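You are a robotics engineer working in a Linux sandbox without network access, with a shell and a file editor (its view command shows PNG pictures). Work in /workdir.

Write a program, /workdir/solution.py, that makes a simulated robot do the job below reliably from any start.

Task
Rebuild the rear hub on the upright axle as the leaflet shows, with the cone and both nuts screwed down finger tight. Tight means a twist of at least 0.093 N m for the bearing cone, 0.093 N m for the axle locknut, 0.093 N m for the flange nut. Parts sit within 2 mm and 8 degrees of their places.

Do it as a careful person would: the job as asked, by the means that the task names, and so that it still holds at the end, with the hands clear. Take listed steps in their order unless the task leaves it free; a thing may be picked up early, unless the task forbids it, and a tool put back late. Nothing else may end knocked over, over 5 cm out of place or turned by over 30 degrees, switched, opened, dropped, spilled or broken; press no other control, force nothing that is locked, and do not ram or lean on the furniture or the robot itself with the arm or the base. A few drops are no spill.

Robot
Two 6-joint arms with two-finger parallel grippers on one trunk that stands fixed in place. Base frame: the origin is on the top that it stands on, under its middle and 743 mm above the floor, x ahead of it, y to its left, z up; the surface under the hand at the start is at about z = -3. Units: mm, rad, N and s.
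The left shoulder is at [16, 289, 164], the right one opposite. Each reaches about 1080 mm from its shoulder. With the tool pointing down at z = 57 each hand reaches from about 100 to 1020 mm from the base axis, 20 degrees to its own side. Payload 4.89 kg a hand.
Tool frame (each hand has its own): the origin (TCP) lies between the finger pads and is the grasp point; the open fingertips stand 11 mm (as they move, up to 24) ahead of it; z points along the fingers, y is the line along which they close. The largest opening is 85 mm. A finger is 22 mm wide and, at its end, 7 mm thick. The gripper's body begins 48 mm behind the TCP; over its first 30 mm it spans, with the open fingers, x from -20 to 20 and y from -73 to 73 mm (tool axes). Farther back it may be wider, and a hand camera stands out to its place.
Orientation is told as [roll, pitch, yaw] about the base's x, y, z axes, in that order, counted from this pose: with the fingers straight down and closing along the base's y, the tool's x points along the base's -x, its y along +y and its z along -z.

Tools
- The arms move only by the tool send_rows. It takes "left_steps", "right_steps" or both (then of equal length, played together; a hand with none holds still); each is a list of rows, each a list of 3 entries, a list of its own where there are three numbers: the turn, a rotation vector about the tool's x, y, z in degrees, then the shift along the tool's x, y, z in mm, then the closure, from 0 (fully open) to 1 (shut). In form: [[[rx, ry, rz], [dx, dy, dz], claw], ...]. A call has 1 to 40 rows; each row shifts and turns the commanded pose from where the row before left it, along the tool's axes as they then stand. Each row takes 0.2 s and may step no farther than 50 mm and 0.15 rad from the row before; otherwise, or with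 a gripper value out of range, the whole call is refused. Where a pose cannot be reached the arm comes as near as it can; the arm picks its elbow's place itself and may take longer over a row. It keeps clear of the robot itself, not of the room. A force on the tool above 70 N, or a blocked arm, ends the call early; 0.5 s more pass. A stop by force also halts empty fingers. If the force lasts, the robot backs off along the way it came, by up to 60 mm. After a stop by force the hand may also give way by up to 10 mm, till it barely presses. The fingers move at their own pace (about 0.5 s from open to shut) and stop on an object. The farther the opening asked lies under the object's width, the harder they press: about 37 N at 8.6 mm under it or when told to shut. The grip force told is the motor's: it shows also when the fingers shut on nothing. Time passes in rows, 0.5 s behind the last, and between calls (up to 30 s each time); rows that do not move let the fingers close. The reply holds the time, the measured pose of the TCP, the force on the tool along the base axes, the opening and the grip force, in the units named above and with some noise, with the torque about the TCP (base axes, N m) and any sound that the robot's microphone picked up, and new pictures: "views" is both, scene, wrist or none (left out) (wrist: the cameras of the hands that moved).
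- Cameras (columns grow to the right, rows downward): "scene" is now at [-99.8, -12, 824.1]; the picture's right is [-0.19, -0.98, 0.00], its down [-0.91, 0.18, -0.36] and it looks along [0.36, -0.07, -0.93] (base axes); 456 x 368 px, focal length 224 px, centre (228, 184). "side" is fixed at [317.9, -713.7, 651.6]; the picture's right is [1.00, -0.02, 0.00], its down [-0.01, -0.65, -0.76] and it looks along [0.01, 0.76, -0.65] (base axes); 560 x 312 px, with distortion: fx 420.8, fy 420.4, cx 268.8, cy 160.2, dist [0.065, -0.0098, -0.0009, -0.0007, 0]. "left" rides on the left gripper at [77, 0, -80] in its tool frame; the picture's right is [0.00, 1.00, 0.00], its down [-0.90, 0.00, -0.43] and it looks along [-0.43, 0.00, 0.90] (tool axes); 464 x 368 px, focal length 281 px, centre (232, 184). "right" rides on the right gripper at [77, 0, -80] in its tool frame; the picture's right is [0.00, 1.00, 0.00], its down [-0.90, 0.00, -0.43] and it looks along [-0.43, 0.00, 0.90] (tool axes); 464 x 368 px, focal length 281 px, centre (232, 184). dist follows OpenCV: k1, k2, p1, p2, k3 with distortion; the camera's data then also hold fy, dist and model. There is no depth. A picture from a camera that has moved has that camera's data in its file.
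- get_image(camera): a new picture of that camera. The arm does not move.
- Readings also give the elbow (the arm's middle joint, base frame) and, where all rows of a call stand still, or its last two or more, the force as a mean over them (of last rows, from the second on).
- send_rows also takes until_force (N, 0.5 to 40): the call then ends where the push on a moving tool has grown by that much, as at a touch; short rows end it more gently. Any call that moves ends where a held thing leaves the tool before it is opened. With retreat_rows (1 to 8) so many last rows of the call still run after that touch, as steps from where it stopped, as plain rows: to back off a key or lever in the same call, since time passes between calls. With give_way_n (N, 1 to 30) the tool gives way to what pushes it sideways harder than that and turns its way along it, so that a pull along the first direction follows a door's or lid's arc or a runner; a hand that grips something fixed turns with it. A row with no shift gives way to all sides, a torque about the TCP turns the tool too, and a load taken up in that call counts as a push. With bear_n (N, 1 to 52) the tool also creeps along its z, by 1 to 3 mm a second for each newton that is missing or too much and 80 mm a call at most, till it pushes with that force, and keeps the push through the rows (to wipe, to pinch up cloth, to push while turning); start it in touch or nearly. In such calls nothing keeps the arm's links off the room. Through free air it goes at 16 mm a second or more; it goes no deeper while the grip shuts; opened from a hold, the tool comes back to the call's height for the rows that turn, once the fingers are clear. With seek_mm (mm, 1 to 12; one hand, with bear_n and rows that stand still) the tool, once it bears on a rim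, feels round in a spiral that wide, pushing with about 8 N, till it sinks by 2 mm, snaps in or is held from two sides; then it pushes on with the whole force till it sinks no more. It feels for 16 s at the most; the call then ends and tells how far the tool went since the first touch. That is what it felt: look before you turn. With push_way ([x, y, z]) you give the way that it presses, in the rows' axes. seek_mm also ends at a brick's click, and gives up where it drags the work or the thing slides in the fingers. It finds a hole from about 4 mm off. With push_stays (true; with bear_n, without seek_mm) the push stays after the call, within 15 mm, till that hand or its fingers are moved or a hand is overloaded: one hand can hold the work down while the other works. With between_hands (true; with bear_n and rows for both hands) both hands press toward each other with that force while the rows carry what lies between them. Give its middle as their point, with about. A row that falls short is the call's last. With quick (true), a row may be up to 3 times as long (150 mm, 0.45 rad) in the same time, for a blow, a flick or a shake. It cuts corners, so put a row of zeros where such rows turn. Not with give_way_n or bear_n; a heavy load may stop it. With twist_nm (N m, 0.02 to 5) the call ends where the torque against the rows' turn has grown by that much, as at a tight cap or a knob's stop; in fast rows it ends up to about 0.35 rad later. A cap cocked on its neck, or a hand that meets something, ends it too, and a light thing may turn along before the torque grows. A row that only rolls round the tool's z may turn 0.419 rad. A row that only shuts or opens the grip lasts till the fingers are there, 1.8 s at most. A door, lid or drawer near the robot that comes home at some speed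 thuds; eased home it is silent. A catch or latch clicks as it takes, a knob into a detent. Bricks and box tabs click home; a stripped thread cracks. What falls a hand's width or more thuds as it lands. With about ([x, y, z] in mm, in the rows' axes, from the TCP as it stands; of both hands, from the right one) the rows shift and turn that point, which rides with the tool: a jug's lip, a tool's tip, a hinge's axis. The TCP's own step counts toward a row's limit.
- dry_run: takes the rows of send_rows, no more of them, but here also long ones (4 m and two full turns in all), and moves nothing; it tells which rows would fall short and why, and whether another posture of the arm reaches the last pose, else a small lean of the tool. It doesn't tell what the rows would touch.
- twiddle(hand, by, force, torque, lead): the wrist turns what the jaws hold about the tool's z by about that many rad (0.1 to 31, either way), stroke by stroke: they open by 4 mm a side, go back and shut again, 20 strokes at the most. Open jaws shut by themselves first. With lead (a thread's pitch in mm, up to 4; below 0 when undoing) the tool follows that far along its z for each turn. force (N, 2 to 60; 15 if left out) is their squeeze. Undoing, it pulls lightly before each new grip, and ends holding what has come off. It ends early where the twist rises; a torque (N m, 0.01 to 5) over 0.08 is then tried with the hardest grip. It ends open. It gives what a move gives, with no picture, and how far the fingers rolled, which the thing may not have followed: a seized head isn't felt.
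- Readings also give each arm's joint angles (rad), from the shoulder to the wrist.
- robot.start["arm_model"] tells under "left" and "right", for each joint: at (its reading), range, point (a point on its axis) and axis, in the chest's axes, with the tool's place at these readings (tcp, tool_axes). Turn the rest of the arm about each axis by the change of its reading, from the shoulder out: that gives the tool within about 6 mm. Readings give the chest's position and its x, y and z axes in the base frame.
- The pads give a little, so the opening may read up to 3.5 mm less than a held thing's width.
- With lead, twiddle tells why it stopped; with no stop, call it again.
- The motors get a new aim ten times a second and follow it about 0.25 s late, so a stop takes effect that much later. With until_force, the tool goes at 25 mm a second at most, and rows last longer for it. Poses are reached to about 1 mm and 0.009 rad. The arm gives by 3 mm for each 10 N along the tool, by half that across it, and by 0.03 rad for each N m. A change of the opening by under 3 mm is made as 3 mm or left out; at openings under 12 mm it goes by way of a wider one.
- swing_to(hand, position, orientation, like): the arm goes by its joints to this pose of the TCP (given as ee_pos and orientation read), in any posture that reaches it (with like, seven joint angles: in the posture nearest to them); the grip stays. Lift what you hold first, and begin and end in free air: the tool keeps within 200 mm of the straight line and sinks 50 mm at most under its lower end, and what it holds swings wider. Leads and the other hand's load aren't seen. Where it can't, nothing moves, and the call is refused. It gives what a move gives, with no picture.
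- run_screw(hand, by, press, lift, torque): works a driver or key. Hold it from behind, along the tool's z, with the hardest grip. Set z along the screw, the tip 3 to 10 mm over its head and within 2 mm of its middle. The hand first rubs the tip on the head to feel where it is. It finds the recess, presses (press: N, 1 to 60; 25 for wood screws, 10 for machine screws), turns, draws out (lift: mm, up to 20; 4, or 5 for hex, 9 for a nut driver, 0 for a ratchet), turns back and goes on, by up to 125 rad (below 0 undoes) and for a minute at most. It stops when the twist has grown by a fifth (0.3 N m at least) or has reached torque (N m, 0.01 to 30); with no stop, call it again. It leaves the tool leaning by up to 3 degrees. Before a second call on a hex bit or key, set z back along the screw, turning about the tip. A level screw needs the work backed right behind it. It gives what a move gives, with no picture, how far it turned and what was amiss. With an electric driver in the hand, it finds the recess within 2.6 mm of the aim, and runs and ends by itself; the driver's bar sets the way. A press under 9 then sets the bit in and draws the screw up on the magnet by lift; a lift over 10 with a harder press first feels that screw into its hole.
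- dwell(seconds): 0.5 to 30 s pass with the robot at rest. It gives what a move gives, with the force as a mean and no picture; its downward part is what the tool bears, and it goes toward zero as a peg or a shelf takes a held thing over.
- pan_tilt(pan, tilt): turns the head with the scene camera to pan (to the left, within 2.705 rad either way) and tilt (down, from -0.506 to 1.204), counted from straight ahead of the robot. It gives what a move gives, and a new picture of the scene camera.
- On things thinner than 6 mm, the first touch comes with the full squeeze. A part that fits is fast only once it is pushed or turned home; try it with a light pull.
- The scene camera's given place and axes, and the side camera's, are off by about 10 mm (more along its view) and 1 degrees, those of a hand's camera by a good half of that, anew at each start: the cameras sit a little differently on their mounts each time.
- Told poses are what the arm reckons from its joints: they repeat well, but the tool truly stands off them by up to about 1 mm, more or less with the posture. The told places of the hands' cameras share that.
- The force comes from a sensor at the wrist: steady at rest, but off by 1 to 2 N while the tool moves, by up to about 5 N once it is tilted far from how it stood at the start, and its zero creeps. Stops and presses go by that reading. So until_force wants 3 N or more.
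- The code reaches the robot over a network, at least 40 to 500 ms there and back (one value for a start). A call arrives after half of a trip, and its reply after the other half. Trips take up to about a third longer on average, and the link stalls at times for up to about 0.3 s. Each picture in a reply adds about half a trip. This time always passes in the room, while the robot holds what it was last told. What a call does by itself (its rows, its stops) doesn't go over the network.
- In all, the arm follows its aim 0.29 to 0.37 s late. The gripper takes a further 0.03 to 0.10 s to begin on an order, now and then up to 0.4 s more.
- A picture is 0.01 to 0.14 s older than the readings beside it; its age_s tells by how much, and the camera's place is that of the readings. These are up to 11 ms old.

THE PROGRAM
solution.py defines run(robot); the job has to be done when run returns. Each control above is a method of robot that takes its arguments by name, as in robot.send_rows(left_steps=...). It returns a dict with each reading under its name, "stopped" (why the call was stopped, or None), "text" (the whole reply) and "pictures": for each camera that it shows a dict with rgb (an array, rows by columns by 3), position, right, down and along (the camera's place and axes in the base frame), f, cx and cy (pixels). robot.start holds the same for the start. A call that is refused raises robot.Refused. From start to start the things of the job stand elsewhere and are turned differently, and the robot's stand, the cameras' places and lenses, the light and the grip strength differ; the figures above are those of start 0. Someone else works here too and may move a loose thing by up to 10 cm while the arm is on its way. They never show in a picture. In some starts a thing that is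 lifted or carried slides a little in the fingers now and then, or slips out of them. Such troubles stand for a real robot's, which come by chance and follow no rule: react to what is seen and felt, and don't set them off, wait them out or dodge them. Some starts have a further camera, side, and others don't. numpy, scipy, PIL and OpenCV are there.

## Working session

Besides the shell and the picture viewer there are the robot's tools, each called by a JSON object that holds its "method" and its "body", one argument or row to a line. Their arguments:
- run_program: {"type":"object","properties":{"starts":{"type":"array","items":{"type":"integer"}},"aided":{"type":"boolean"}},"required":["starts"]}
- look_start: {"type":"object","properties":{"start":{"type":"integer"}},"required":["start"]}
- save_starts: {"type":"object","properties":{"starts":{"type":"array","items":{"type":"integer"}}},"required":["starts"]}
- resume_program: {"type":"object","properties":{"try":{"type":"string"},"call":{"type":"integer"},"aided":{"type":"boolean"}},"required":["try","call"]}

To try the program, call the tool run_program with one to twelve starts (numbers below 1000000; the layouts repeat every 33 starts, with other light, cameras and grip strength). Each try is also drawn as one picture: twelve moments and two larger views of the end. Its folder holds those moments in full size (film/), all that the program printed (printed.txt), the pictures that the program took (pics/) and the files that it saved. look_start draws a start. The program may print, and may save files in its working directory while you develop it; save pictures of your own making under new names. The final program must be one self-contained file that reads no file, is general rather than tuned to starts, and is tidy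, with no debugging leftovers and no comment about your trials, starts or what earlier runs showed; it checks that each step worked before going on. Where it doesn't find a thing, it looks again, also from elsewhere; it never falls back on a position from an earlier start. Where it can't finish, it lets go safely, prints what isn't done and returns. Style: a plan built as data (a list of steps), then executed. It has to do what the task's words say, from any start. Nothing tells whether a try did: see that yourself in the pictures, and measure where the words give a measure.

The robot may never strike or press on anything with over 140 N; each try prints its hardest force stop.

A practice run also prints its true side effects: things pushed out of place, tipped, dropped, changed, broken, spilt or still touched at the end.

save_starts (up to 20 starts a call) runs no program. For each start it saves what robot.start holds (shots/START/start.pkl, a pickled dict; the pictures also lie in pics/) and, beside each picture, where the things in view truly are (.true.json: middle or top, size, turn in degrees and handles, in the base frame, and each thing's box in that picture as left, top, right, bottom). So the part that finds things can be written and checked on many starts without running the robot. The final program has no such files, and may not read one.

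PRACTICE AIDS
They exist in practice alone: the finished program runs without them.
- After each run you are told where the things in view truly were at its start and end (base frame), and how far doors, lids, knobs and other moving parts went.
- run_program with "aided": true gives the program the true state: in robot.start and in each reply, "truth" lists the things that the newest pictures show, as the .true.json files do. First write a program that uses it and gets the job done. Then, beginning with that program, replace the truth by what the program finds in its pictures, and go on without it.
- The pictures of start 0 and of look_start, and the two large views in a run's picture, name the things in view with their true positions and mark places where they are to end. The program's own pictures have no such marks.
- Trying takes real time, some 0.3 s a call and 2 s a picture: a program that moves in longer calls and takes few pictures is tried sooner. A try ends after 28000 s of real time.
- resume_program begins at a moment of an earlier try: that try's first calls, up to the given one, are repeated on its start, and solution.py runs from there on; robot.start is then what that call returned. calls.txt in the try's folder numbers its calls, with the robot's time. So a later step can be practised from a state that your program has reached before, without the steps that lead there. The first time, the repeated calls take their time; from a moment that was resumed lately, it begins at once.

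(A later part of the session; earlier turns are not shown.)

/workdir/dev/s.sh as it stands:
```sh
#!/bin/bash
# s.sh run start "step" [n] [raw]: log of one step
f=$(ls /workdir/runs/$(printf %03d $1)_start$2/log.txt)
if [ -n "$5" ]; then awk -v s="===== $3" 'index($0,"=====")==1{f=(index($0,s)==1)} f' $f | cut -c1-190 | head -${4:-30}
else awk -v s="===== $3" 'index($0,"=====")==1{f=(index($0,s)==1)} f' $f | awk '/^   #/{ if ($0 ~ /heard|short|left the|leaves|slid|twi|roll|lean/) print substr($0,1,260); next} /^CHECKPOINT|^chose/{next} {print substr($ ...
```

View /workdir/runs/039_start206/film.png

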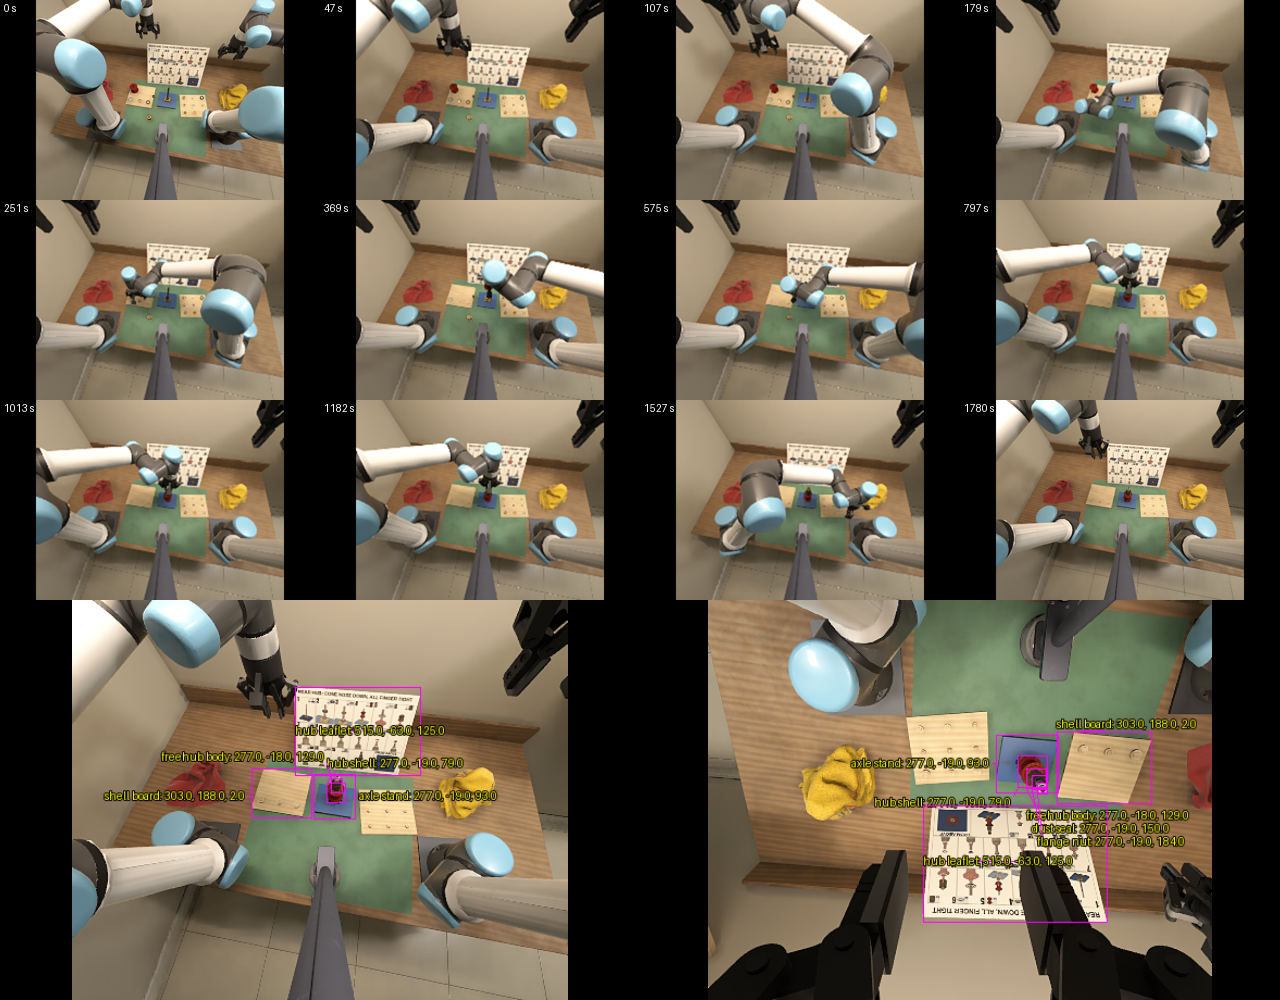

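```bash
cd /workdir; grep -n twists runs/039_start*/log.txt | cut -c1-330; cat src/g_job.py
```

```text
runs/039_start200/log.txt:412:twists [0.09 0.03 0.12 0.18 0.18] -0.0 37.3
runs/039_start200/log.txt:651:twists [-0.04 -0.1  -0.05  0.21  0.19] 0.0 36.4
runs/039_start200/log.txt:803:twists [-0.12 -0.09  0.18  0.19] 0.01 37.2
runs/039_start201/log.txt:399:twists [0.12 0.12 0.09 0.06 0.07 0.15 0.13 0.1  0.13 0.08 0.06 0.11 0.14 0.2  0.13 0.08 0.06 0.03 0.12 0.17] -0.0 36.8
runs/039_start201/log.txt:637:twists [ 0.02 -0.04 -0.12  0.08  0.24  0.23] -0.02 36.8
runs/039_start201/log.txt:755:twists [-0.05 -0.08 -0.16  0.14  0.24  0.36] 0.01 36.6
runs/039_start202/log.txt:399:twists [0.08 0.13 0.16 0.08 0.08 0.04 0.05 0.1  0.11 0.15 0.14 0.09 0.05 0.08 0.12 0.19 0.13 0.11 0.1  0.02 0.1  0.18] 0.02 35.3
runs/039_start202/log.txt:640:twists [ 0.11  0.06 -0.02 -0.07 -0.14  0.18  0.15  0.21] 0.03 35.6
runs/039_start202/log.txt:757:twists [ 0.02 -0.03 -0.07 -0.1   0.01  0.17  0.2 ] 0.03 36.0
runs/039_start203/log.txt:384:twists [0.07 0.07 0.11 0.12 0.21 0.19] 0.03 36.9
runs/039_start203/log.txt:630:twists [-0.01 -0.07 -0.18  0.11  0.16  0.21  0.3 ] 0.03 37.3
runs/039_start203/log.txt:791:twists [ 0.11  0.03 -0.03 -0.1  -0.18  0.15  0.17  0.25  0.24] 0.04 36.7
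runs/039_start204/log.txt:381:twists [0.16 0.19 0.17 0.1  0.11 0.14 0.23] 0.01 42.0
runs/039_start204/log.txt:621:twists [-0.06  0.06  0.14  0.13  0.2   0.23] 0.01 42.0
runs/039_start204/log.txt:736:twists [-0.09 -0.15  0.17  0.16  0.24] 0.03 41.5
runs/039_start205/log.txt:394:twists [0.17 0.11 0.07 0.05 0.11 0.17 0.13 0.13 0.14 0.09 0.06 0.12 0.18 0.21] 0.01 34.8
runs/039_start205/log.txt:639:twists [ 0.11  0.06 -0.01 -0.06 -0.14  0.21  0.27] -0.01 34.6
runs/039_start205/log.txt:762:twists [ 0.05 -0.02 -0.08 -0.15  0.11  0.27  0.23] 0.03 35.0
runs/039_start206/log.txt:474:twists [0.06 0.12 0.16 0.18 0.14 0.15 0.05 0.06 0.1  0.18] -0.01 40.9
runs/039_start206/log.txt:717:twists [-0.03 -0.07 -0.16  0.13  0.18  0.18] 0.01 40.9
runs/039_start206/log.txt:833:twists [-0.08 -0.15 -0.09  0.14  0.23  0.28] -0.0 40.6
runs/039_start207/log.txt:395:twists [0.05 0.02 0.03 0.09 0.08 0.05 0.08 0.05 0.   0.02 0.07 0.1  0.06 0.06 0.05 0.01 0.05 0.08 0.07 0.08 0.04 0.  ] 0.02 22.7
runs/039_start207/log.txt:445:twists [0.13 0.12 0.1  0.07 0.03 0.04 0.12 0.09 0.09 0.08 0.01 0.03 0.11 0.11 0.12 0.08 0.05 0.01 0.09 0.12 0.1  0.09] 0.01 22.7
runs/039_start207/log.txt:685:twists [ 0.04  0.01 -0.02 -0.07 -0.14  0.09  0.19  0.16  0.15  0.18] 0.02 22.8
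runs/039_start207/log.txt:806:twists [-0.02 -0.02 -0.06 -0.08  0.    0.2   0.2 ] -0.0 23.1
runs/039_start208/log.txt:434:twists [0.13 0.11 0.1  0.11 0.08 0.07 0.1  0.14 0.11 0.17 0.09 0.11 0.07 0.06 0.13 0.18] 0.0 27.8
runs/039_start208/log.txt:683:twists [ 0.06 -0.02 -0.05 -0.06  0.16  0.28  0.22] -0.01 28.1
runs/039_start208/log.txt:801:twists [ 0.01 -0.02 -0.06 -0.07  0.24  0.29] -0.01 27.6
runs/039_start209/log.txt:419:twists [0.21 0.14 0.11 0.06 0.07 0.17] 0.0 33.6
runs/039_start209/log.txt:658:twists [-0.03 -0.03 -0.09  0.07  0.13  0.27  0.26] -0.0 33.7
runs/039_start209/log.txt:774:twists [-0.06 -0.1   0.07  0.29  0.19] 0.0 34.3
runs/039_start210/log.txt:403:twists [0.1  0.1  0.1  0.05 0.08 0.06 0.04 0.06 0.06 0.11 0.04 0.08 0.08 0.05 0.04 0.07 0.08 0.07 0.07 0.07 0.02 0.04] 0.01 22.0
runs/039_start210/log.txt:452:twists [0.06 0.12 0.12 0.09 0.05 0.09 0.04 0.06 0.07 0.13 0.08 0.07 0.08 0.04 0.06 0.09 0.13 0.14 0.09 0.05 0.05 0.06] 0.0 22.1
runs/039_start210/log.txt:708:twists [ 0.14  0.14  0.14  0.12  0.13  0.13  0.08  0.07  0.04 -0.02 -0.03 -0.06  0.02  0.2   0.19] 0.0 21.8
runs/039_start210/log.txt:824:twists [0.2  0.16 0.15 0.18] -0.0 22.2
runs/039_start211/log.txt:394:twists [0.13 0.09 0.12 0.09 0.11 0.1  0.14 0.12 0.11 0.14 0.12 0.03 0.05 0.08 0.23 0.08 0.2 ] -0.02 40.6
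runs/039_start211/log.txt:634:twists [0.16 0.23 0.26] -0.02 40.3
runs/039_start211/log.txt:748:twists [0.23 0.31] -0.04 41.1
# ---------------------------------------------------------------- the job

OTHER = {"left": "right", "right": "left"}
ATTEMPTS = 10
TIGHT, FIRM = 0.1, 0.17  # N m: the least twist that counts as tight, and the twist aimed for
LOOKOUTS = [(190, 0, 290, 0), (220, 130, 290, 75), (330, 80, 300, 135), (400, 230, 330, 20), (400, 0, 330, 0),
            (400, -230, 330, -20), (220, -130, 290, -75), (330, -80, 300, -110)]  # x, y, z and yaw of the right hand


class OutOfReach(Trouble):
    """The working hand has no room or no reach for something."""


class Missed(Trouble):
    """The fingers shut without getting hold of the part."""


class Job:
    def __init__(self, robot):
        self.robot, self.bench = robot, Bench()
        self.hands = {name: Hand(robot, name) for name in OTHER}
        self.hand, self.first_scan = self.hands["left"], {}
        self.chosen, self.unlucky = None, []  # the last pose chosen, and those that led to a mishap in this step
        self.fumbles = []  # the hand and the part's pose at each try to take it in this step

    # ------------------------------------------------------------ getting about

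    def use(self, name):
        """Makes this the working hand and puts the other one out of its way."""
        self.hands[OTHER[name]].park()
        self.hand, self.bench.idle_arm = self.hands[name], OTHER[name]
        self.hand.unpark()

    def hands_for(self, step, place, shunned):
        """The hands' names, first the one that works best at this place: an arm is cramped near its own base."""
        def cost(name):
            away = np.linalg.norm(flat(place - self.hands[name].base))
            return max(0, 340 - away, away - 780) + 10 * (name == step.board) + 1000 * (name == shunned)

        return sorted(OTHER, key=cost)

    def route(self, goal):
        """Straight to `goal` if that is near and clear."""
        hand, start = self.hand, self.hand.aim
        if np.linalg.norm(flat(goal.pos - start.pos)) < 2 and np.allclose(goal.rot, start.rot, atol=0.03):
            return [goal]
        if np.linalg.norm(goal.pos - start.pos) < 120 and not hand.held:
            if all(self.crowding(pose, opening) < 1.5 for pose in hand.path([goal]) for opening in (OPEN, hand.asked)):
                return [goal]
        return self.high_road(goal)

    def high_road(self, goal):
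        """Up, across and down."""
        hand, bench, start = self.hand, self.bench, self.hand.aim
        near_leaflet = max(bench.leaflet.into(hand.bulk(pose, OPEN)[0][:7])[:, 0].max() for pose in (start, goal)) > 60
        level = bench.table + (LEAFLET[2] if near_leaflet else AXLE_HEIGHT) + max(map(hand.depth, (start, goal))) + 12
        return [hand.lifted(level), Pose(at_height(goal.pos, max(goal.pos[2], level)), goal.rot), goal]

    def crowding(self, pose, opening, but=None):
        """How much the hand lacks of ample room at this pose; infinite if it would hit something."""
        hand = self.hand
        if abs(hand.yaw(pose) - hand.pan(pose)) > 160 or pose.tilt < 120:
            return np.inf
        middles, radii = hand.bulk(pose, opening)
        room = self.bench.room(np.vstack([middles, hand.fingers(pose, opening)]), but)
        bulk, fingers = room[:len(radii)] - radii, room[len(radii):]
        if self.at_axle(pose):
            fingers[:] = np.inf
        if fingers.min() < -1.2 or bulk.min() < 0:
            return np.inf
        return (np.maximum(1 - fingers / 6, 0) ** 2).sum() / 5.5 + (np.maximum(1 - bulk / 30, 0) ** 2).sum()

    def at_axle(self, pose):
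        return np.linalg.norm(flat(pose.out(20 * UP) - self.bench.plate.pos)) < 20

    def choose(self, options, opening, but=None):
        """Of the (cost, pose) options, the cheapest and roomiest that the working hand can get to."""
        hand = self.hand
        costs = [cost + self.crowding(pose, opening, but) + abs(hand.yaw(pose)) / 1000
                 + 4 * sum(pose.near(other, 40, 35) for other in self.unlucky) for cost, pose in options]
        refused = []
        for index in np.argsort(costs):
            pose = options[index][1]
            if np.isinf(costs[index]) or len(refused) > 60 or any(pose.near(other, 70, 8) for other in refused):
                continue
            if hand.reaches(*self.high_road(pose)):
                log('chose', hand.yaw(pose), 180 - pose.tilt, options[index][0], costs[index], min(costs))
                self.chosen = pose
                return pose
            refused.append(pose)
        log('none', np.sort(costs)[:10])
        raise OutOfReach(f"the {hand.name} hand cannot get there")

    # ------------------------------------------------------------ looking

    def survey(self):
        """Learns where everything stands; each hand looks at the board across from it."""
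        bench = self.bench
        for name in OTHER:
            self.use(name)
            self.measure_board()
            self.measure_stand()
        bench.places = {step: bench.home(step) for step in PLAN if not step.loose}
        self.first_scan = self.scan()
        for step in PLAN:
            if step.loose:
                bench.places[step] = best_of(bench.sightings(step, list(self.first_scan.values()))).pose
                log('sighted', step.name, bench.places[step].out(step.shape.centre), bench.places[step].tilt)

    def overviews(self):
        hand = self.hand
        hand.asked = OPEN
        for place in ((230, -150, 330), (210, -220, 340), (290, -100, 380), (200, 0, 380)):
            yield hand.look(hand.lifted(330), hand.overhead(*place))

    def measure_board(self):
        """Calibrates the hand's camera over a board, which also tells where the board and the table's top are."""
        hand, bench = self.hand, self.bench
        for overview in self.overviews():
            board = find_slab(overview, BOARD, bench.table, paleness)
            if board is None:
                continue
            views = [hand.look(Pose(at_height(board.pos, 240), facing(yaw))) for yaw in (-60, 60, 0)]
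            mount, fit = calibrate([overview, *views], board)
            table = fit.pose.pos[2] - BOARD.height
            log('mount', mount, fit.pose.pos, fit.pose.yaw, fit.match)
            if fit.match > 0.6 and abs(table - bench.table) < 15:
                hand.mount, bench.boards[OTHER[hand.name]], bench.table = mount, fit.pose, table
                return
        raise Trouble(f"the {OTHER[hand.name]} board was not found")

    def measure_stand(self):
        """Finds the axle's stand, the leaflet behind it and the axle's tip."""
        hand, bench, end = self.hand, self.bench, self.bench.bare_axle()
        for overview in self.overviews():
            plate = find_slab(overview, PLATE, bench.table, blueness)
            if plate is None:
                continue
            bench.plate = refine([overview], PLATE, plate, [9, 9, 0, 0, 0, 5], reaches=(6, 3, 2, 2)).pose
            bench.leaflet = bench.leaflet or find_leaflet(overview, at_height(bench.plate.pos, bench.table)).pose
            tip = at_height(bench.plate.pos, bench.table + AXLE_HEIGHT)
            views = [hand.look(Pose(tip + 38 * UP, facing(yaw))) for yaw in (-50, 50, 0)]
            fit = slide(views, end, Pose(tip - end.height * UP), grid(6, 0.4))
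            fit = refine(views, end, fit.pose, [2, 2, 2, 0.3, 0.3, 0])
            log('axle', fit.pose.out(end.height * UP), fit.pose.out(end.height * UP) - tip, fit.match)
            if fit.match > 0.4:
                hand.tip = fit.pose.out(end.height * UP)
                return
        raise Trouble("the axle was not found")

    def check_axle(self, views):
        """Follows the stand if it has been shifted; tells whether it has."""
        hand, end, tip = self.hand, self.bench.bare_axle(), self.hand.tip
        fit = slide(views, end, Pose(tip - end.height * UP), grid(4, 0.4))
        fit = refine(views, end, fit.pose, [2, 2, 0, 0, 0, 0], reaches=(2, 1.5, 1.5))
        log('axlecheck', fit.pose.out(end.height * UP) - tip, fit.match)
        if fit.match > 0.3 and np.linalg.norm(flat(fit.pose.pos - tip)) < 1.2:
            return False
        self.measure_stand()
        self.hands[OTHER[hand.name]].tip += flat(hand.tip - tip)
        return True

    def views_of(self, top, count, earlier=()):
        """Close pictures, from different sides, of what lies under `top`."""
        hand, views = self.hand, list(earlier)
        hand.asked = OPEN
        while len(views) < count:
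            sides = [hand.yaw(view.tool) for view in views]
            options = [(lift / 100 + 3 * sum(max(0, 1 - abs(wrap(yaw - side)) / 80) for side in sides),
                        Pose(top + lift * UP, facing(yaw))) for lift in (50, 100, 170) for yaw in range(-180, 180, 20)]
            views.append(hand.look(*self.route(self.choose(options, OPEN))))
        return views

    def inspect(self, step, guess):
        """The pose of the part that is thought to lie at `guess`, or None if it is not there."""
        bench, shape = self.bench, step.shape
        middle = guess.out(shape.centre)
        top = middle + shape.half_height(guess.rot) * UP
        views = self.views_of(top, 2)
        if bench.at_home(step, guess):
            fit = refine(views, shape, slide(views, shape, bench.home(step), grid(6, 0.5)).pose, [2, 2, 0.5, 0, 0, 3])
            log('peg', fit.pose.pos - guess.pos, fit.match)
            if fit.match > 0.45:
                return fit.pose
        views = self.views_of(top, 3, views)
        fit = recognise(views, shape, middle, bench.table)
        pose, middle = fit.pose, fit.pose.out(shape.centre)
        rivals = [refine(views, other, slide(views, other, place, grid(4, 0.5)).pose, [2, 2, 1, 0, 0, 3]).match
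                  for other, place in bench.things_at(middle, step)]
        log('recognised', middle, pose.tilt, fit.match, rivals, truth(self, step, middle))
        # Small shapes, and those seen end on, match other things more easily.
        chance = np.interp(shape.size, (8.5, 10, 30), (0.39, 0.35, 0.24)) + 0.08 * pose.axis[2] ** 2
        if fit.match < max([chance, *rivals]) + 0.03 or pose.tilt > shape.steepest:
            return None
        if pose.tilt > 90 and not step.one_way:
            pose = shape.flipped(pose)
        tilt = min((pose.tilt, 0, 180), key=lambda level: abs(level - pose.tilt) or 110 / shape.radius)
        level = Pose(middle, about(UP, heading(pose.axis)) @ about(Y, tilt))
        if shape.flats:
            level = level.spun(heading(pose.rot[:, 0] @ level.rot))
        return refine(views, shape, level @ Pose(-shape.centre), [1, 1, 1, 0, 0, 0], reaches=(2, 1.5)).pose

    def scan(self):
        """Pictures of the whole bench, under the names of the hand and the lookout."""
        hand, views = self.hand, {}
        hand.asked = OPEN
        for x, y, z, yaw in LOOKOUTS:
            pose = Pose(np.array([x, -hand.side * y, z]), facing(-hand.side * yaw))
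            with suppress(OutOfReach):
                views[hand.name, x, y] = hand.look(*self.route(self.choose([(0, pose)], OPEN)))
        return views

    def guesses(self, step):
< truncated lines 253-315 >
...er:
            hand.jaws(width + 4)
        if touched or hand.feel(-(4 + further) * way, 3.5, 0.8):
            short = (hand.pose.pos - grip.pos) @ way
            log('touched', short, hand.force)
            if short > 2.5:
                raise Trouble("the fingers came down on something")
            hand.follow([hand.aim.shifted(-0.3 * further * way)])
        hand.jaws(width + 4)
        hand.asked = width - (4 if further else step.pinch)
        hand.move(rest=2)
        log('grasped', hand.opening, hand.squeeze)
        if not hand.holds() or hand.squeeze < 5:
            raise Missed("the fingers missed it")
        held = hand.pose.inverse() @ pose
        lean = np.degrees(np.arctan2(held.axis[0], -held.axis[2]))
        hand.held = held if abs(held.axis[1]) > 0.7 else Pose(held.pos * [1, 0, 1], facing(30, lean).T)
        return way

    def take(self, step, pose, options, width):
        way = self.grasp(step, pose, options, width)
        self.hand.move(self.hand.aim.shifted(15 * way), step=6)

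    def lies_flat(self, step, pose):
        return step.shape.height < 3 and pose.tilt < 15 and not self.bench.at_home(step, pose)

    def nip(self, step, pose, leans):
        """Takes a thin part off a flat top with the fingertips' corners, from side after side until they bite."""
        hand, width = self.hand, step.width
        options = [(0, pose @ Pose(0.8 * UP, facing(spin, lean)) @ Pose(np.sign(lean) * 9.5 * X - finger_length(width) * UP))
                   for spin, lean in product(range(0, 360, 15), leans)]
        grip = pose.inverse() @ self.choose(options, width + 12, step)
        for spin in (0, 9, 18, -18, -9, 4, 13, -13, -4):
            with suppress(Missed, OutOfReach):
                return self.take(step, pose, [(0, pose.spun(spin) @ grip)], width)
            hand.move(hand.lifted(pose.pos[2] + 32), step=6)
            hand.release(width + 12)
            view = hand.look(hand.lifted(pose.pos[2] + 45))
            pose = slide([view], step.shape, pose, grid(6, 0.5)).pose
        raise Missed("the fingers got no hold of its rim")

    def take_for_axle(self, step, pose):
        if self.lies_flat(step, pose):
            return self.nip(step, pose, [step.lean] if step.lean else [10, -10])
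        leans = ([step.lean] if step.lean else [0, -15, 15]) + [-30, -42, -50, -58] * bool(pose.tilt > 30)
        flush = 2.2 if step.lean else 0.4
        heights = [step.tips, flush if step.tips < flush else min(step.tips + 3, step.shape.height - 3)]
        self.take(step, pose, self.grips(step, pose, leans, heights, step.width), step.width)

    def lay_down(self, step, tilt=None):
        """Lays the held part on a free spot with its axis tilted so, or else as it is held."""
        hand, shape = self.hand, step.shape
        opening = max(2 * shape.radius, hand.width) + 12
        rots = ([hand.aim.rot @ hand.held.rot] if tilt is None
                else [about(Y, sign * tilt) @ about(UP, -30) for sign in (1, -1)])
        options = [(np.linalg.norm(spot - hand.aim.pos) / 500 - room / 4,
                    shape.resting(spot + 12 * UP, about(UP, yaw) @ rot) @ hand.held.inverse())
                   for (spot, room), yaw, rot in product(self.bench.free_spots(step), range(0, 360, 20), rots)]
        hand.move(*self.route(self.choose(options, opening, step)))
        hand.feel(-18 * UP, 3.5, 1)
        self.bench.places[step] = hand.pose @ hand.held
        hand.release(opening)
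        hand.move(hand.aim.shifted(70 * UP))

    def take_anyhow(self, step, pose):
        """Takes a part in whatever way there is room for: across, or by its ends if it is lying."""
        shape, lying = step.shape, 45 < pose.tilt < 135
        if self.lies_flat(step, pose):
            return self.nip(step, pose, [10, -10, 25, -25])
        middle = pose.out(shape.centre) + (0 if lying else max(shape.height / 2 - 3, 0)) * UP
        rots = [facing(heading(pose.axis) + yaw, lean) for yaw, lean in product(range(0, 360, 15), (0, 20, -20))]
        widths = [(0, step.waist[0] if step.waist and lying else step.width), (90, shape.height)]
        for angle, width in widths[:2 if lying and not step.waist else 1]:
            askew = [abs(np.degrees(np.arcsin(min(1, abs(rot[:, 1] @ pose.axis)))) - angle) for rot in rots]
            options = [(off / 7 + 6 * abs(rot[2, 0]) + abs(across) / 4 - under / 2,
                        Pose(middle - rot @ (across, 0, finger_length(width) - under), rot))
                       for (off, rot), under, across in product(zip(askew, rots), (5, 3, 1), (0, -5, 5)) if off < 18]
            with suppress(OutOfReach):
                return self.take(step, pose, options, width)
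        raise OutOfReach(f"the {self.hand.name} hand has no room to take it")

    def turn_over(self, step, pose):
        """Lays a part that stands on its head on its side."""
        tips, flipped = max(step.shape.height / 2 + 1, step.shape.height - 20, 9), step.shape.flipped(pose)
        width = 2 * step.shape.radius if step.waist else step.width
        self.take(step, pose, self.grips(step, flipped, [48, 40], [tips, tips + 3], width), width)
        self.lay_down(step, 95)

    def stand_up(self, step, pose):
        width, tips = step.waist
        self.take(step, pose, self.grips(step, pose, [63], [tips], width), width)
        self.lay_down(step, 6)

    def let_go(self, step):
        """Frees the working hand after a mishap, without dropping anything."""
        hand = self.hand
        hand.follow([], rest=2)
        if hand.held and hand.holds() and not (self.at_axle(hand.pose) and hand.foot()[2] < hand.tip[2] - 2):
            hand.withdraw()
            self.lay_down(step, 0 if hand.held.tilt > 140 else None)
        hand.release(max(hand.opening, hand.width + 10))
        hand.withdraw()

    # ------------------------------------------------------------ at the axle

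    def seat(self, step, high=0.0):
        return self.hand.tip + (step.seat + high - AXLE_HEIGHT) * UP

    def thread_on(self, step):
        """Brings the held part over the axle and slips it over the tip."""
        hand = self.hand
        options = [(0, Pose(self.seat(step, step.gap), about(UP, yaw)) @ hand.held.inverse())
                   for yaw in range(0, 360, 15)]
        over = self.choose(options, step.width + 16, step).shifted((AXLE_HEIGHT - step.seat - step.gap + 3) * UP)
        hand.move(*self.route(over.shifted(17 * UP)), rest=2)
        for _ in range(2):
            for _ in range(4):
                hand.move(over, step=8)
                if np.linalg.norm(flat(hand.foot() - hand.tip)) < 0.45:
                    break
            if not hand.holds():
                raise Trouble("it slipped out of the fingers")
            if hand.feel(-8 * UP, 5, 1):
                log('blocked', hand.foot() - hand.tip)
                hand.seek()
            log('entered', hand.foot() - hand.tip)
            if hand.foot()[2] < hand.tip[2] - 2.5:
                return
            hand.move(hand.lifted(over.pos[2] + 10), step=15)
        raise Trouble("it would not go over the axle")

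    def lower(self, step):
        """Slides the held part down the axle till it bears, and lets go of it."""
        hand = self.hand
        seat = at_height(hand.foot(), self.seat(step)[2])

        def high():
            return hand.foot()[2] - seat[2]

        for force in (5, step.press, step.press, step.press):
            stages = [level for level in (step.gap + 25, step.gap + 11) if level < high() - 3]
            if not any(hand.feel(seat + level * UP - hand.foot(), 6, 4) for level in stages):
                hand.feel(-max(high() + 2 + 0.4 * force, 1) * UP, force, 1)
            log('down', hand.foot() - self.seat(step), hand.force)
            if high() < step.gap + 1.5 or not hand.holds():
                break
            hand.seek()
        hand.release(step.width + 10)

    def feel_on_axle(self, step):
        """How high the part stands over its seat, felt with the fingertips; None if it is not on the axle."""
        hand = self.hand
        top = self.seat(step, step.shape.height + finger_length(step.feeler))
        over = Pose(top + (5 + step.gap) * UP, facing(hand.yaw(hand.aim) if hand.aim.tilt > 178 else 0))
        hand.asked = max(hand.asked, step.width + 8)
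        hand.move(*self.route(over), step=25)
        hand.jaws(step.feeler)
        hand.feel(-(9 + step.gap) * UP, 4, 0.8)
        high = hand.pose.pos[2] - top[2]
        log('felt', high, hand.force, hand.opening)
        hand.move(hand.aim.shifted(4 * UP), step=10)
        hand.jaws(step.width + 10)
        return high if high > -min(step.shape.height / 2, 2.5) else None

    def axle_views(self, step):
        """Pictures of the axle from two sides, taken in the same way throughout a step."""
        self.use(OTHER[step.board])
        hand = self.hand
        hand.move(hand.lifted(hand.tip[2] + hand.depth(hand.aim) + 12))
        hand.asked = OPEN
        return [hand.look(*self.route(Pose(hand.tip + 42 * UP, facing(yaw)) @ Pose(15 * X))) for yaw in (-45, 45)]

    def see_on_axle(self, step, before):
        """How high the part stands over its seat, seen from two sides; None if its seat looks as it did before."""
        shape, seat, views = step.shape, Pose(self.seat(step)), self.axle_views(step)
        face = seat.out(shape.rim(0.75 * shape.radius, 0.85 * shape.height)[0])
        change = [np.abs(new.colours(face) - old.colours(face)).max(1).mean() for new, old in zip(views, before)]
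        fit = slide(views, shape, seat, np.arange(-2, 14, 0.5)[:, None] * UP)
        fit = refine(views, shape, fit.pose, [1, 1, 1, 0, 0, 0], reaches=(2, 1.5, 1.5))
        log('seen', fit.pose.pos - seat.pos, fit.match, 'change', np.array(change), views[0].index, before[0].index)
        return (fit.pose.pos - seat.pos)[2] if min(change) > 0.55 and np.mean(change) > 0.9 else None

    def screw(self, step, high):
        """Runs a threaded part down to its seat; returns how high it then stands."""
        hand = self.hand
        for _ in range(8):
            self.straddle(step, high + 1)
            stopped = "stopped:" in hand.twiddle(float(np.clip(2 * np.pi / PITCH * (high + 1), 6, 16)), torque=FIRM)
            was, high = high, self.feel_on_axle(step)
            if high is None:
                raise Trouble("it came off the axle")
            if high < step.slack and (stopped or was - high < 0.4):
                break
        return high

    def straddle(self, step, high):
        """Sets the open fingers round the part on the axle, with the wrist free to turn far clockwise."""
        hand = self.hand
        place = self.seat(step, high + max(step.tips, 1.5) + finger_length(step.width))
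        rot = facing(hand.pan(hand.aim) + 55)
        hand.move(Pose(hand.aim.pos, rot), Pose(place, rot), step=10)

    def tighten(self, step, high):
        """Turns on slowly with the hardest grip and measures the twist; a quick stroke only seems tight."""
        hand = self.hand
        self.straddle(step, high)
        idle, twists = hand.idle_twist(), [0, 0]
        hand.jaws(0)
        while len(twists) < 24 and sorted(twists)[-2] < FIRM:
            if hand.follow([hand.aim.spun(0.5 * row) for row in range(1, 11)]):
                break
            twists.append(hand.torque[2] - idle)
        log('twists', np.array(twists[2:]), idle, hand.squeeze)
        hand.release(step.width + 10)
        if sorted(twists)[-2] < TIGHT:
            raise Trouble("it did not come tight")

    def fetch(self, step, shunned):
        """Finds the part and takes it so that it can go on the axle the right way up."""
        pose = self.find(step, shunned)
        fumbles = sum(hand is self.hand and pose.near(other, 20, 181) for hand, other in self.fumbles)
        self.fumbles.append((self.hand, pose))
        if fumbles % 2 and (fumbles > 1 or not self.bench.at_home(step, pose)):
            self.take_anyhow(step, pose)
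            self.lay_down(step)
            pose = self.find(step, None)
        if pose.tilt > 125:
            self.turn_over(step, pose)
            pose = self.find(step, shunned)
        if step.waist and pose.tilt > 45:
            self.stand_up(step, pose)
            pose = self.find(step, None)
        self.take_for_axle(step, pose)

    def settle(self, step, before):
        """Makes sure that the part sits in its place; tells whether it is on the axle at all."""
        high = self.feel_on_axle(step) if step.feeler else self.see_on_axle(step, before)
        if high is None:
            return False
        hand = self.hand
        self.bench.places.pop(step, None)
        if step.threaded:
            high = self.screw(step, high)
        elif high > step.slack:
            pose = Pose(self.seat(step, high))
            self.grasp(step, pose, self.grips(step, pose, [step.lean], [step.tips], step.width), step.width)
            self.lower(step)
        if high > step.slack:
            raise Trouble(f"it stands {high:.1f} mm over its seat")
        if step.threaded:
            self.tighten(step, high)
        if step.feeler:
            hand.tip = hand.tip + 0.7 * high * UP
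        self.bench.fitted[step] = Pose(self.seat(step))
        show(self, step)
        return True

    def carry_out(self, step):
        """Fits one part, and tries again after each mishap."""
        taken, shunned, before, mishap = False, None, None, None
        self.unlucky, self.fumbles = [], []
        for _ in range(ATTEMPTS):
            try:
                if mishap:
                    self.let_go(step)
                if not taken:
                    before = self.axle_views(step)
                    if self.check_axle(before):
                        before = self.axle_views(step)
                    self.fetch(step, shunned)
                    taken = True
                    self.thread_on(step)
                    self.lower(step)
                if self.settle(step, before):
                    return
                taken, mishap = False, "it did not stay on the axle"
            except (Trouble, self.robot.Refused) as trouble:
                log('TROUBLE', trouble)
                mishap, shunned = str(trouble), self.hand.name if isinstance(trouble, OutOfReach) else None
                self.unlucky.append(self.chosen)
        with suppress(Trouble, self.robot.Refused):
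            self.let_go(step)
        raise Trouble(f"{step.name}: {mishap}")


def run(robot):
    job = Job(robot)
    try:
        tag(job, 'survey')
        job.survey()
        for step in PLAN:
            tag(job, step.name)
            job.carry_out(step)
        print("The hub is rebuilt; the cone and both nuts are tight.")
    except (Trouble, robot.Refused) as trouble:
        print(f"Stopped ({trouble}). Not done:", ", ".join(step.name for step in PLAN if step not in job.bench.fitted))
    with suppress(Trouble, robot.Refused):
        job.hand.withdraw()
    dump()
```

```bash
cd /workdir; dev/s.sh 39 210 "bearing cone" 80 raw | cut -c1-260 | tail -n 90; ls runs/039_start210; cat src/e_plan.py; grep -n -i "cone" src/b_shapes.py
```

```text
===== bearing cone
CHECKPOINT 6 213
   # 214 l 645.5 [309.8  36.7 237.6] F [ 0.9 -0.8  0.1] Tz 0.0 o 84.7 0.0
   # 215 l 650.1 [310.1  58.2 237.6] F [ 1.3 -0.9 -0.2] Tz 0.0 o 84.7 0.0
   # 216 l 655.0 [309.8  36.4 237.4] F [ 0.9 -0.5  0.4] Tz -0.01 o 84.7 0.1
axlecheck [-0.11  0.04  0.  ] 0.53
   # 217 dry True [ 242.   -185.98   63.22] 0.0
chose 0.0 0.0 0.5 0.5 0.5
   # 218 l 660.0 [ 242.5 -186.3   63.6] F [ 0.6 -1.1  0.7] Tz 0.0 o 84.7 0.1
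   # 219 dry True [ 242.   -185.98   63.22] 80.0
chose 80.0 0.0 0.5 0.58 0.58
   # 220 l 664.7 [ 242.6 -186.3   63.4] F [ 0.  -0.5  0.9] Tz 0.0 o 84.7 0.0
   # 221 dry True [ 242.   -185.98   63.22] -80.0
chose -80.0 0.0 0.5 0.58 0.58
   # 222 l 672.5 [ 242.5 -186.4   63.6] F [ 0.9 -0.8  0.5] Tz 0.0 o 84.7 0.0
recognised [ 240.77 -187.74    4.23] 0.33 0.7 [] 
   # 223 dry True [ 240.76 -187.72   27.23] 8.73
chose 8.73 0.0 0.0 0.32 0.32
   # 224 l 680.2 [ 241.3 -187.7   47.5] F [ 0.8 -1.1  0.5] Tz 0.01 o 28.8 0.1
still there [ 0.12 -0.15  0.  ] 0.65
   # 225 l 682.3 [ 241.2 -187.9   31.7] F [ 0.2 -1.1  0. ] Tz 0.01 o 28.8 0.1
   # 226 l 684.0 [ 241.2 -187.7   27.4] F [ 0.5 -1.1  0.9] Tz 0.0 o 28.8 0.0
   # 227 l 685.4 [ 241.3 -187.7   27.4] F [ 0.5 -1.3  1. ] Tz -0.01 o 20.9 0.1
   # 228 l 686.8 [ 241.3 -187.7   27.4] F [ 0.7 -1.4  0.5] Tz 0.0 o 16.3 21.8
grasped 16.3 21.8
   # 229 l 688.6 [ 241.1 -187.5   43. ] F [ 0.7 -0.5 -0.3] Tz -0.01 o 16.3 22.1
   # 230 dry True [320.97  47.13 182.96] -0.0
chose -0.0 0.11 0 0.93 0.93
   # 231 l 693.6 [320.6  47.  247.9] F [ 0.2 -0.8  0.8] Tz 0.0 o 16.3 21.8
   # 232 l 695.4 [321.3  46.9 230.7] F [ 0.6 -1.4  0.9] Tz 0.0 o 16.3 21.7
   # 233 l 697.7 [321.1  47.1 222.5] F [ 1.3 -0.3  0.9] Tz 0.0 o 16.3 22.1
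entered [ 0.13  0.03 -5.06]
   # 234 l 699.3 [321.1  47.2 208.2] F [ 1.5 -1.1 -0.3] Tz -0.01 o 16.3 21.0
   # 235 l 700.9 [321.2  47.1 193.7] F [ 1.  -0.4  0.6] Tz -0.01 o 16.3 22.0
   # 236 l 704.5 [320.9  47.1 181.1] F [ 0.8 -0.8  1.4] Tz -0.01 o 16.3 21.9 stopped in row 15 (left hand): the force on the tool changed by as much as was asked; the commanded pose now lies
down [-0.07  0.03  5.14] [ 0.8 -0.8  1.4]
   # 237 l 705.8 [320.9  47.1 181.1] F [ 0.8 -0.8  1. ] Tz -0.01 o 27.6 0.0
   # 238 l 707.2 [320.9  47.1 197.3] F [-0.3 -0.9 -0.4] Tz 0.0 o 27.6 0.1
   # 239 l 708.6 [320.9  47.2 197.3] F [ 0.5 -1.  -0.3] Tz -0.01 o 12.5 0.1
   # 240 l 711.7 [320.6  47.2 190.1] F [ 0.9 -0.7  1.4] Tz 0.0 o 12.5 0.1 stopped in row 12 (left hand): the force on the tool changed by as much as was asked; the commanded pose now lies on
felt 4.8 [ 0.9 -0.7  1.4] 12.5
   # 241 l 712.9 [320.6  47.2 194.3] F [ 0.2 -0.7  0.7] Tz -0.01 o 12.5 0.2
   # 242 l 714.3 [320.6  47.1 194.3] F [ 0.2 -0.9  0.7] Tz -0.01 o 27.6 0.0
   # 243 l 716.4 [320.7  46.8 181.9] F [ 0.3 -0.3  1.3] Tz 0.0 o 27.6 0.0
   # 244 l 766.6 [319.9  47.  179.9] F [ 1.2 -1.   1.6] Tz -0.01 o 25.7 0.0 fingers rolled: 16.005 strokes: 6
   # 245 l 768.0 [320.1  46.9 197.7] F [ 0.8 -1.2  0.9] Tz -0.01 o 25.7 0.0
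   # 246 l 769.4 [320.   46.9 197.6] F [ 1.  -0.9  0.7] Tz -0.01 o 12.5 0.1
   # 247 l 773.3 [320.6  46.6 187.5] F [ 0.2 -1.   0.9] Tz 0.01 o 12.7 0.0 stopped in row 16 (left hand): the force on the tool changed by as much as was asked; the commanded pose now lies o
felt 2.2 [ 0.2 -1.   0.9] 12.7
   # 248 l 774.4 [320.6  46.7 191.6] F [ 1.1 -0.4  0.4] Tz 0.0 o 12.7 0.0
   # 249 l 775.8 [320.6  46.7 191.5] F [ 0.8 -0.1  0.7] Tz 0.0 o 26.9 0.1
   # 250 l 784.5 [320.4  47.4 179. ] F [ 1.1 -0.7  0.4] Tz 0.01 o 26.9 0.0
   # 251 l 785.5 [320.3  47.  179. ] F [ 1.1 -0.7  0.4] Tz 0.0 o 26.9 0.1
   # 252 l 822.8 [320.2  47.  177.4] F [ 0.3 -1.   0.3] Tz 0.0 o 25.7 0.2 fingers rolled: 9.547 strokes: 5 stopped: the twist at the wrist rose to the torque asked for
   # 253 l 824.2 [320.   47.  197.3] F [ 1.   0.  -0.2] Tz -0.02 o 25.7 0.1
   # 254 l 825.5 [320.   47.  197.2] F [ 0.8 -1.2  0.1] Tz -0.01 o 12.5 0.0
   # 255 l 829.7 [320.9  46.8 186.1] F [ 1.1 -0.6  1.5] Tz 0.01 o 12.7 0.0 stopped in row 17 (left hand): the force on the tool changed by as much as was asked; the commanded pose now lies o
felt 0.8 [ 1.1 -0.6  1.5] 12.7
   # 256 l 830.9 [320.6  47.  190.3] F [ 1.6 -0.6  0.6] Tz -0.02 o 12.5 0.0
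   # 257 l 832.2 [320.6  47.  190.3] F [ 1.6 -0.7  0.4] Tz -0.01 o 26.9 0.2
   # 258 l 841.0 [320.   48.  176.6] F [ 0.7 -1.   1.3] Tz 0.01 o 26.4 0.0
   # 259 l 842.0 [320.   48.  176.7] F [ 0.6 -1.1  0.4] Tz 0.0 o 26.4 0.1
   # 260 l 843.0 [320.   48.  176.7] F [ 0.6 -1.   0.8] Tz 0.01 o 26.4 0.1
   # 261 l 843.9 [320.   48.  176.7] F [ 0.7 -0.8  0.8] Tz 0.0 o 26.4 0.0
   # 262 l 844.9 [320.   48.  176.7] F [ 0.7 -0.9  1.1] Tz 0.01 o 26.4 0.1
   # 263 l 846.3 [320.   46.9 176.9] F [ 0.5 -3.5  1.1] Tz -0.01 o 16.1 21.5
   # 264 l 849.0 [320.1  47.  176.9] F [ 0.6 -0.4  0.2] Tz 0.1 o 16.3 21.8
   # 265 l 851.8 [320.2  47.  176.9] F [1.5 0.3 0.8] Tz 0.1 o 16.3 21.5
   # 266 l 854.6 [320.2  47.  176.9] F [ 0.5 -0.8  0.8] Tz 0.1 o 16.3 21.3
   # 267 l 857.6 [320.2  47.  176.9] F [ 1.3 -0.1  0.6] Tz 0.05 o 16.8 22.0
   # 268 l 860.4 [320.2  47.  176.9] F [ 1.3 -0.6  0.4] Tz 0.09 o 16.8 21.8
   # 269 l 863.1 [320.2  47.  176.9] F [ 1.  -0.3  1.8] Tz 0.06 o 16.8 21.9
   # 270 l 865.9 [320.2  47.1 176.9] F [ 1.2 -1.1  0.4] Tz 0.04 o 16.3 22.1
   # 271 l 868.7 [320.2  47.1 176.9] F [0.5 0.1 2.2] Tz 0.06 o 16.1 22.0
   # 272 l 871.5 [320.3  47.  176.9] F [ 0.6 -1.4  0.9] Tz 0.06 o 16.3 21.9
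   # 273 l 874.2 [320.3  46.9 176.9] F [ 1.4 -1.   1.3] Tz 0.12 o 16.3 21.6
   # 274 l 877.0 [320.3  46.9 176.9] F [ 1.1 -0.7  1.4] Tz 0.04 o 16.3 21.6
   # 275 l 879.8 [320.3  46.9 176.9] F [0.7 0.6 1.5] Tz 0.09 o 16.8 21.7
   # 276 l 882.6 [320.3  47.  176.9] F [ 1.2 -0.7  0.6] Tz 0.09 o 16.8 22.0
   # 277 l 885.4 [320.2  47.  176.9] F [ 0.9 -0.6  0.3] Tz 0.05 o 16.3 21.7
calls.txt
cp_0.pkl
cp_1.pkl
cp_10.pkl
cp_11.pkl
cp_12.pkl
cp_13.pkl
cp_2.pkl
cp_3.pkl
cp_4.pkl
cp_5.pkl
cp_6.pkl
cp_7.pkl
cp_8.pkl
cp_9.pkl
film
film.png
log.txt
pics
printed.txt
shots.pkl
solution.py
# ---------------------------------------------------------------- the plan


@dataclass(frozen=True, eq=False)
class Step:
    """One part of the leaflet: where it is kept, how it is held and where it ends."""

    name: str
    shape: Solid
    board: str
    home: tuple  # its place on that board
    seat: float  # the height of its foot over the table once it is on the axle
    width: float  # where the fingers take it
    tips: float  # where the fingertips cross its axis, over its foot
    lean: float = 0.0  # a leaning hand passes beside the axle, down to a low seat
    gap: float = 0.0  # how far over its seat the fingers may have to let go
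    pinch: float = 8.0  # how far under its width the jaws are told to shut
    press: float = 6.0
    feeler: float = 0.0  # the opening at which the fingertips can feel its top on the axle; else it is looked at
    slack: float = 1.6  # how high it may stand when the step is done; later parts press some of them home
    waist: tuple = ()  # width and height of the place to take it by if it has fallen over and is too heavy for its end
    threaded: bool = False
    one_way: bool = False
    loose: bool = False


PLAN = [
    Step("lower dust seal", SHAPES["seal"], "left", (-50, -68, PEG), seat=42, width=29, tips=-3.2,
         lean=-36, press=20, slack=7),
    Step("lower ball cage", SHAPES["cage"], "left", (-50, -2, PEG), seat=51.5, width=25.5, tips=-1.7,
         lean=-36, gap=3, slack=7),
    Step("hub shell", SHAPES["shell"], "left", (45, 60, 0), seat=47.5, width=18.4, tips=72.7,
         lean=-30, press=25, slack=3, waist=(37, 27), one_way=True, loose=True),
    Step("wide shim", SHAPES["shim"], "left", (-50, 70, PEG), seat=117.5, width=37, tips=-3.3,
         lean=-30, gap=7, slack=4),
    Step("freehub body", SHAPES["freehub"], "left", (45, -40, PEG), seat=119.3, width=35, tips=18,
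         press=15, feeler=24, one_way=True, loose=True),
    Step("upper ball cage", SHAPES["cage"], "right", (60, 68, PEG), seat=146, width=25.5, tips=0.5,
         gap=9, slack=4),
    Step("bearing cone", SHAPES["cone"], "right", (60, 0, PEG), seat=149.4, width=17, tips=7.5,
         gap=7, feeler=12.5, threaded=True, one_way=True, loose=True),
    Step("upper dust seal", SHAPES["seal"], "right", (60, -68, PEG), seat=155.3, width=29, tips=0.5,
         press=20, feeler=22),
    Step("axle spacer", SHAPES["spacer"], "right", (0, 68, PEG), seat=166.5, width=15.5, tips=-3,
         gap=3, feeler=12.5),
    Step("first thin washer", SHAPES["washer"], "right", (0, 0, PEG), seat=174.5, width=17, tips=-4,
         gap=4, pinch=4, feeler=12.5),
    Step("second thin washer", SHAPES["washer"], "right", (0, -68, PEG), seat=176.3, width=17, tips=-4,
         gap=4, pinch=4, feeler=12.5),
    Step("axle locknut", SHAPES["locknut"], "right", (-60, 68, PEG), seat=178.1, width=17, tips=-3,
         gap=8, feeler=12.5, threaded=True),
    Step("serrated washer", SHAPES["serrated"], "right", (-60, 0, PEG), seat=184.1, width=23, tips=-4,
         pinch=4, feeler=12.5),
    Step("flange nut", SHAPES["flange"], "right", (-60, -68, PEG), seat=186.5, width=15, tips=4,
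         gap=8, feeler=12.5, threaded=True, one_way=True),
]


126:    cone=Solid([(6.5, 0), (6.5, 3.2), (9.8, 3.2), (8.5, 4.2), (8.5, 17)], [(5, 17), (5, 0)], dark=True),
```

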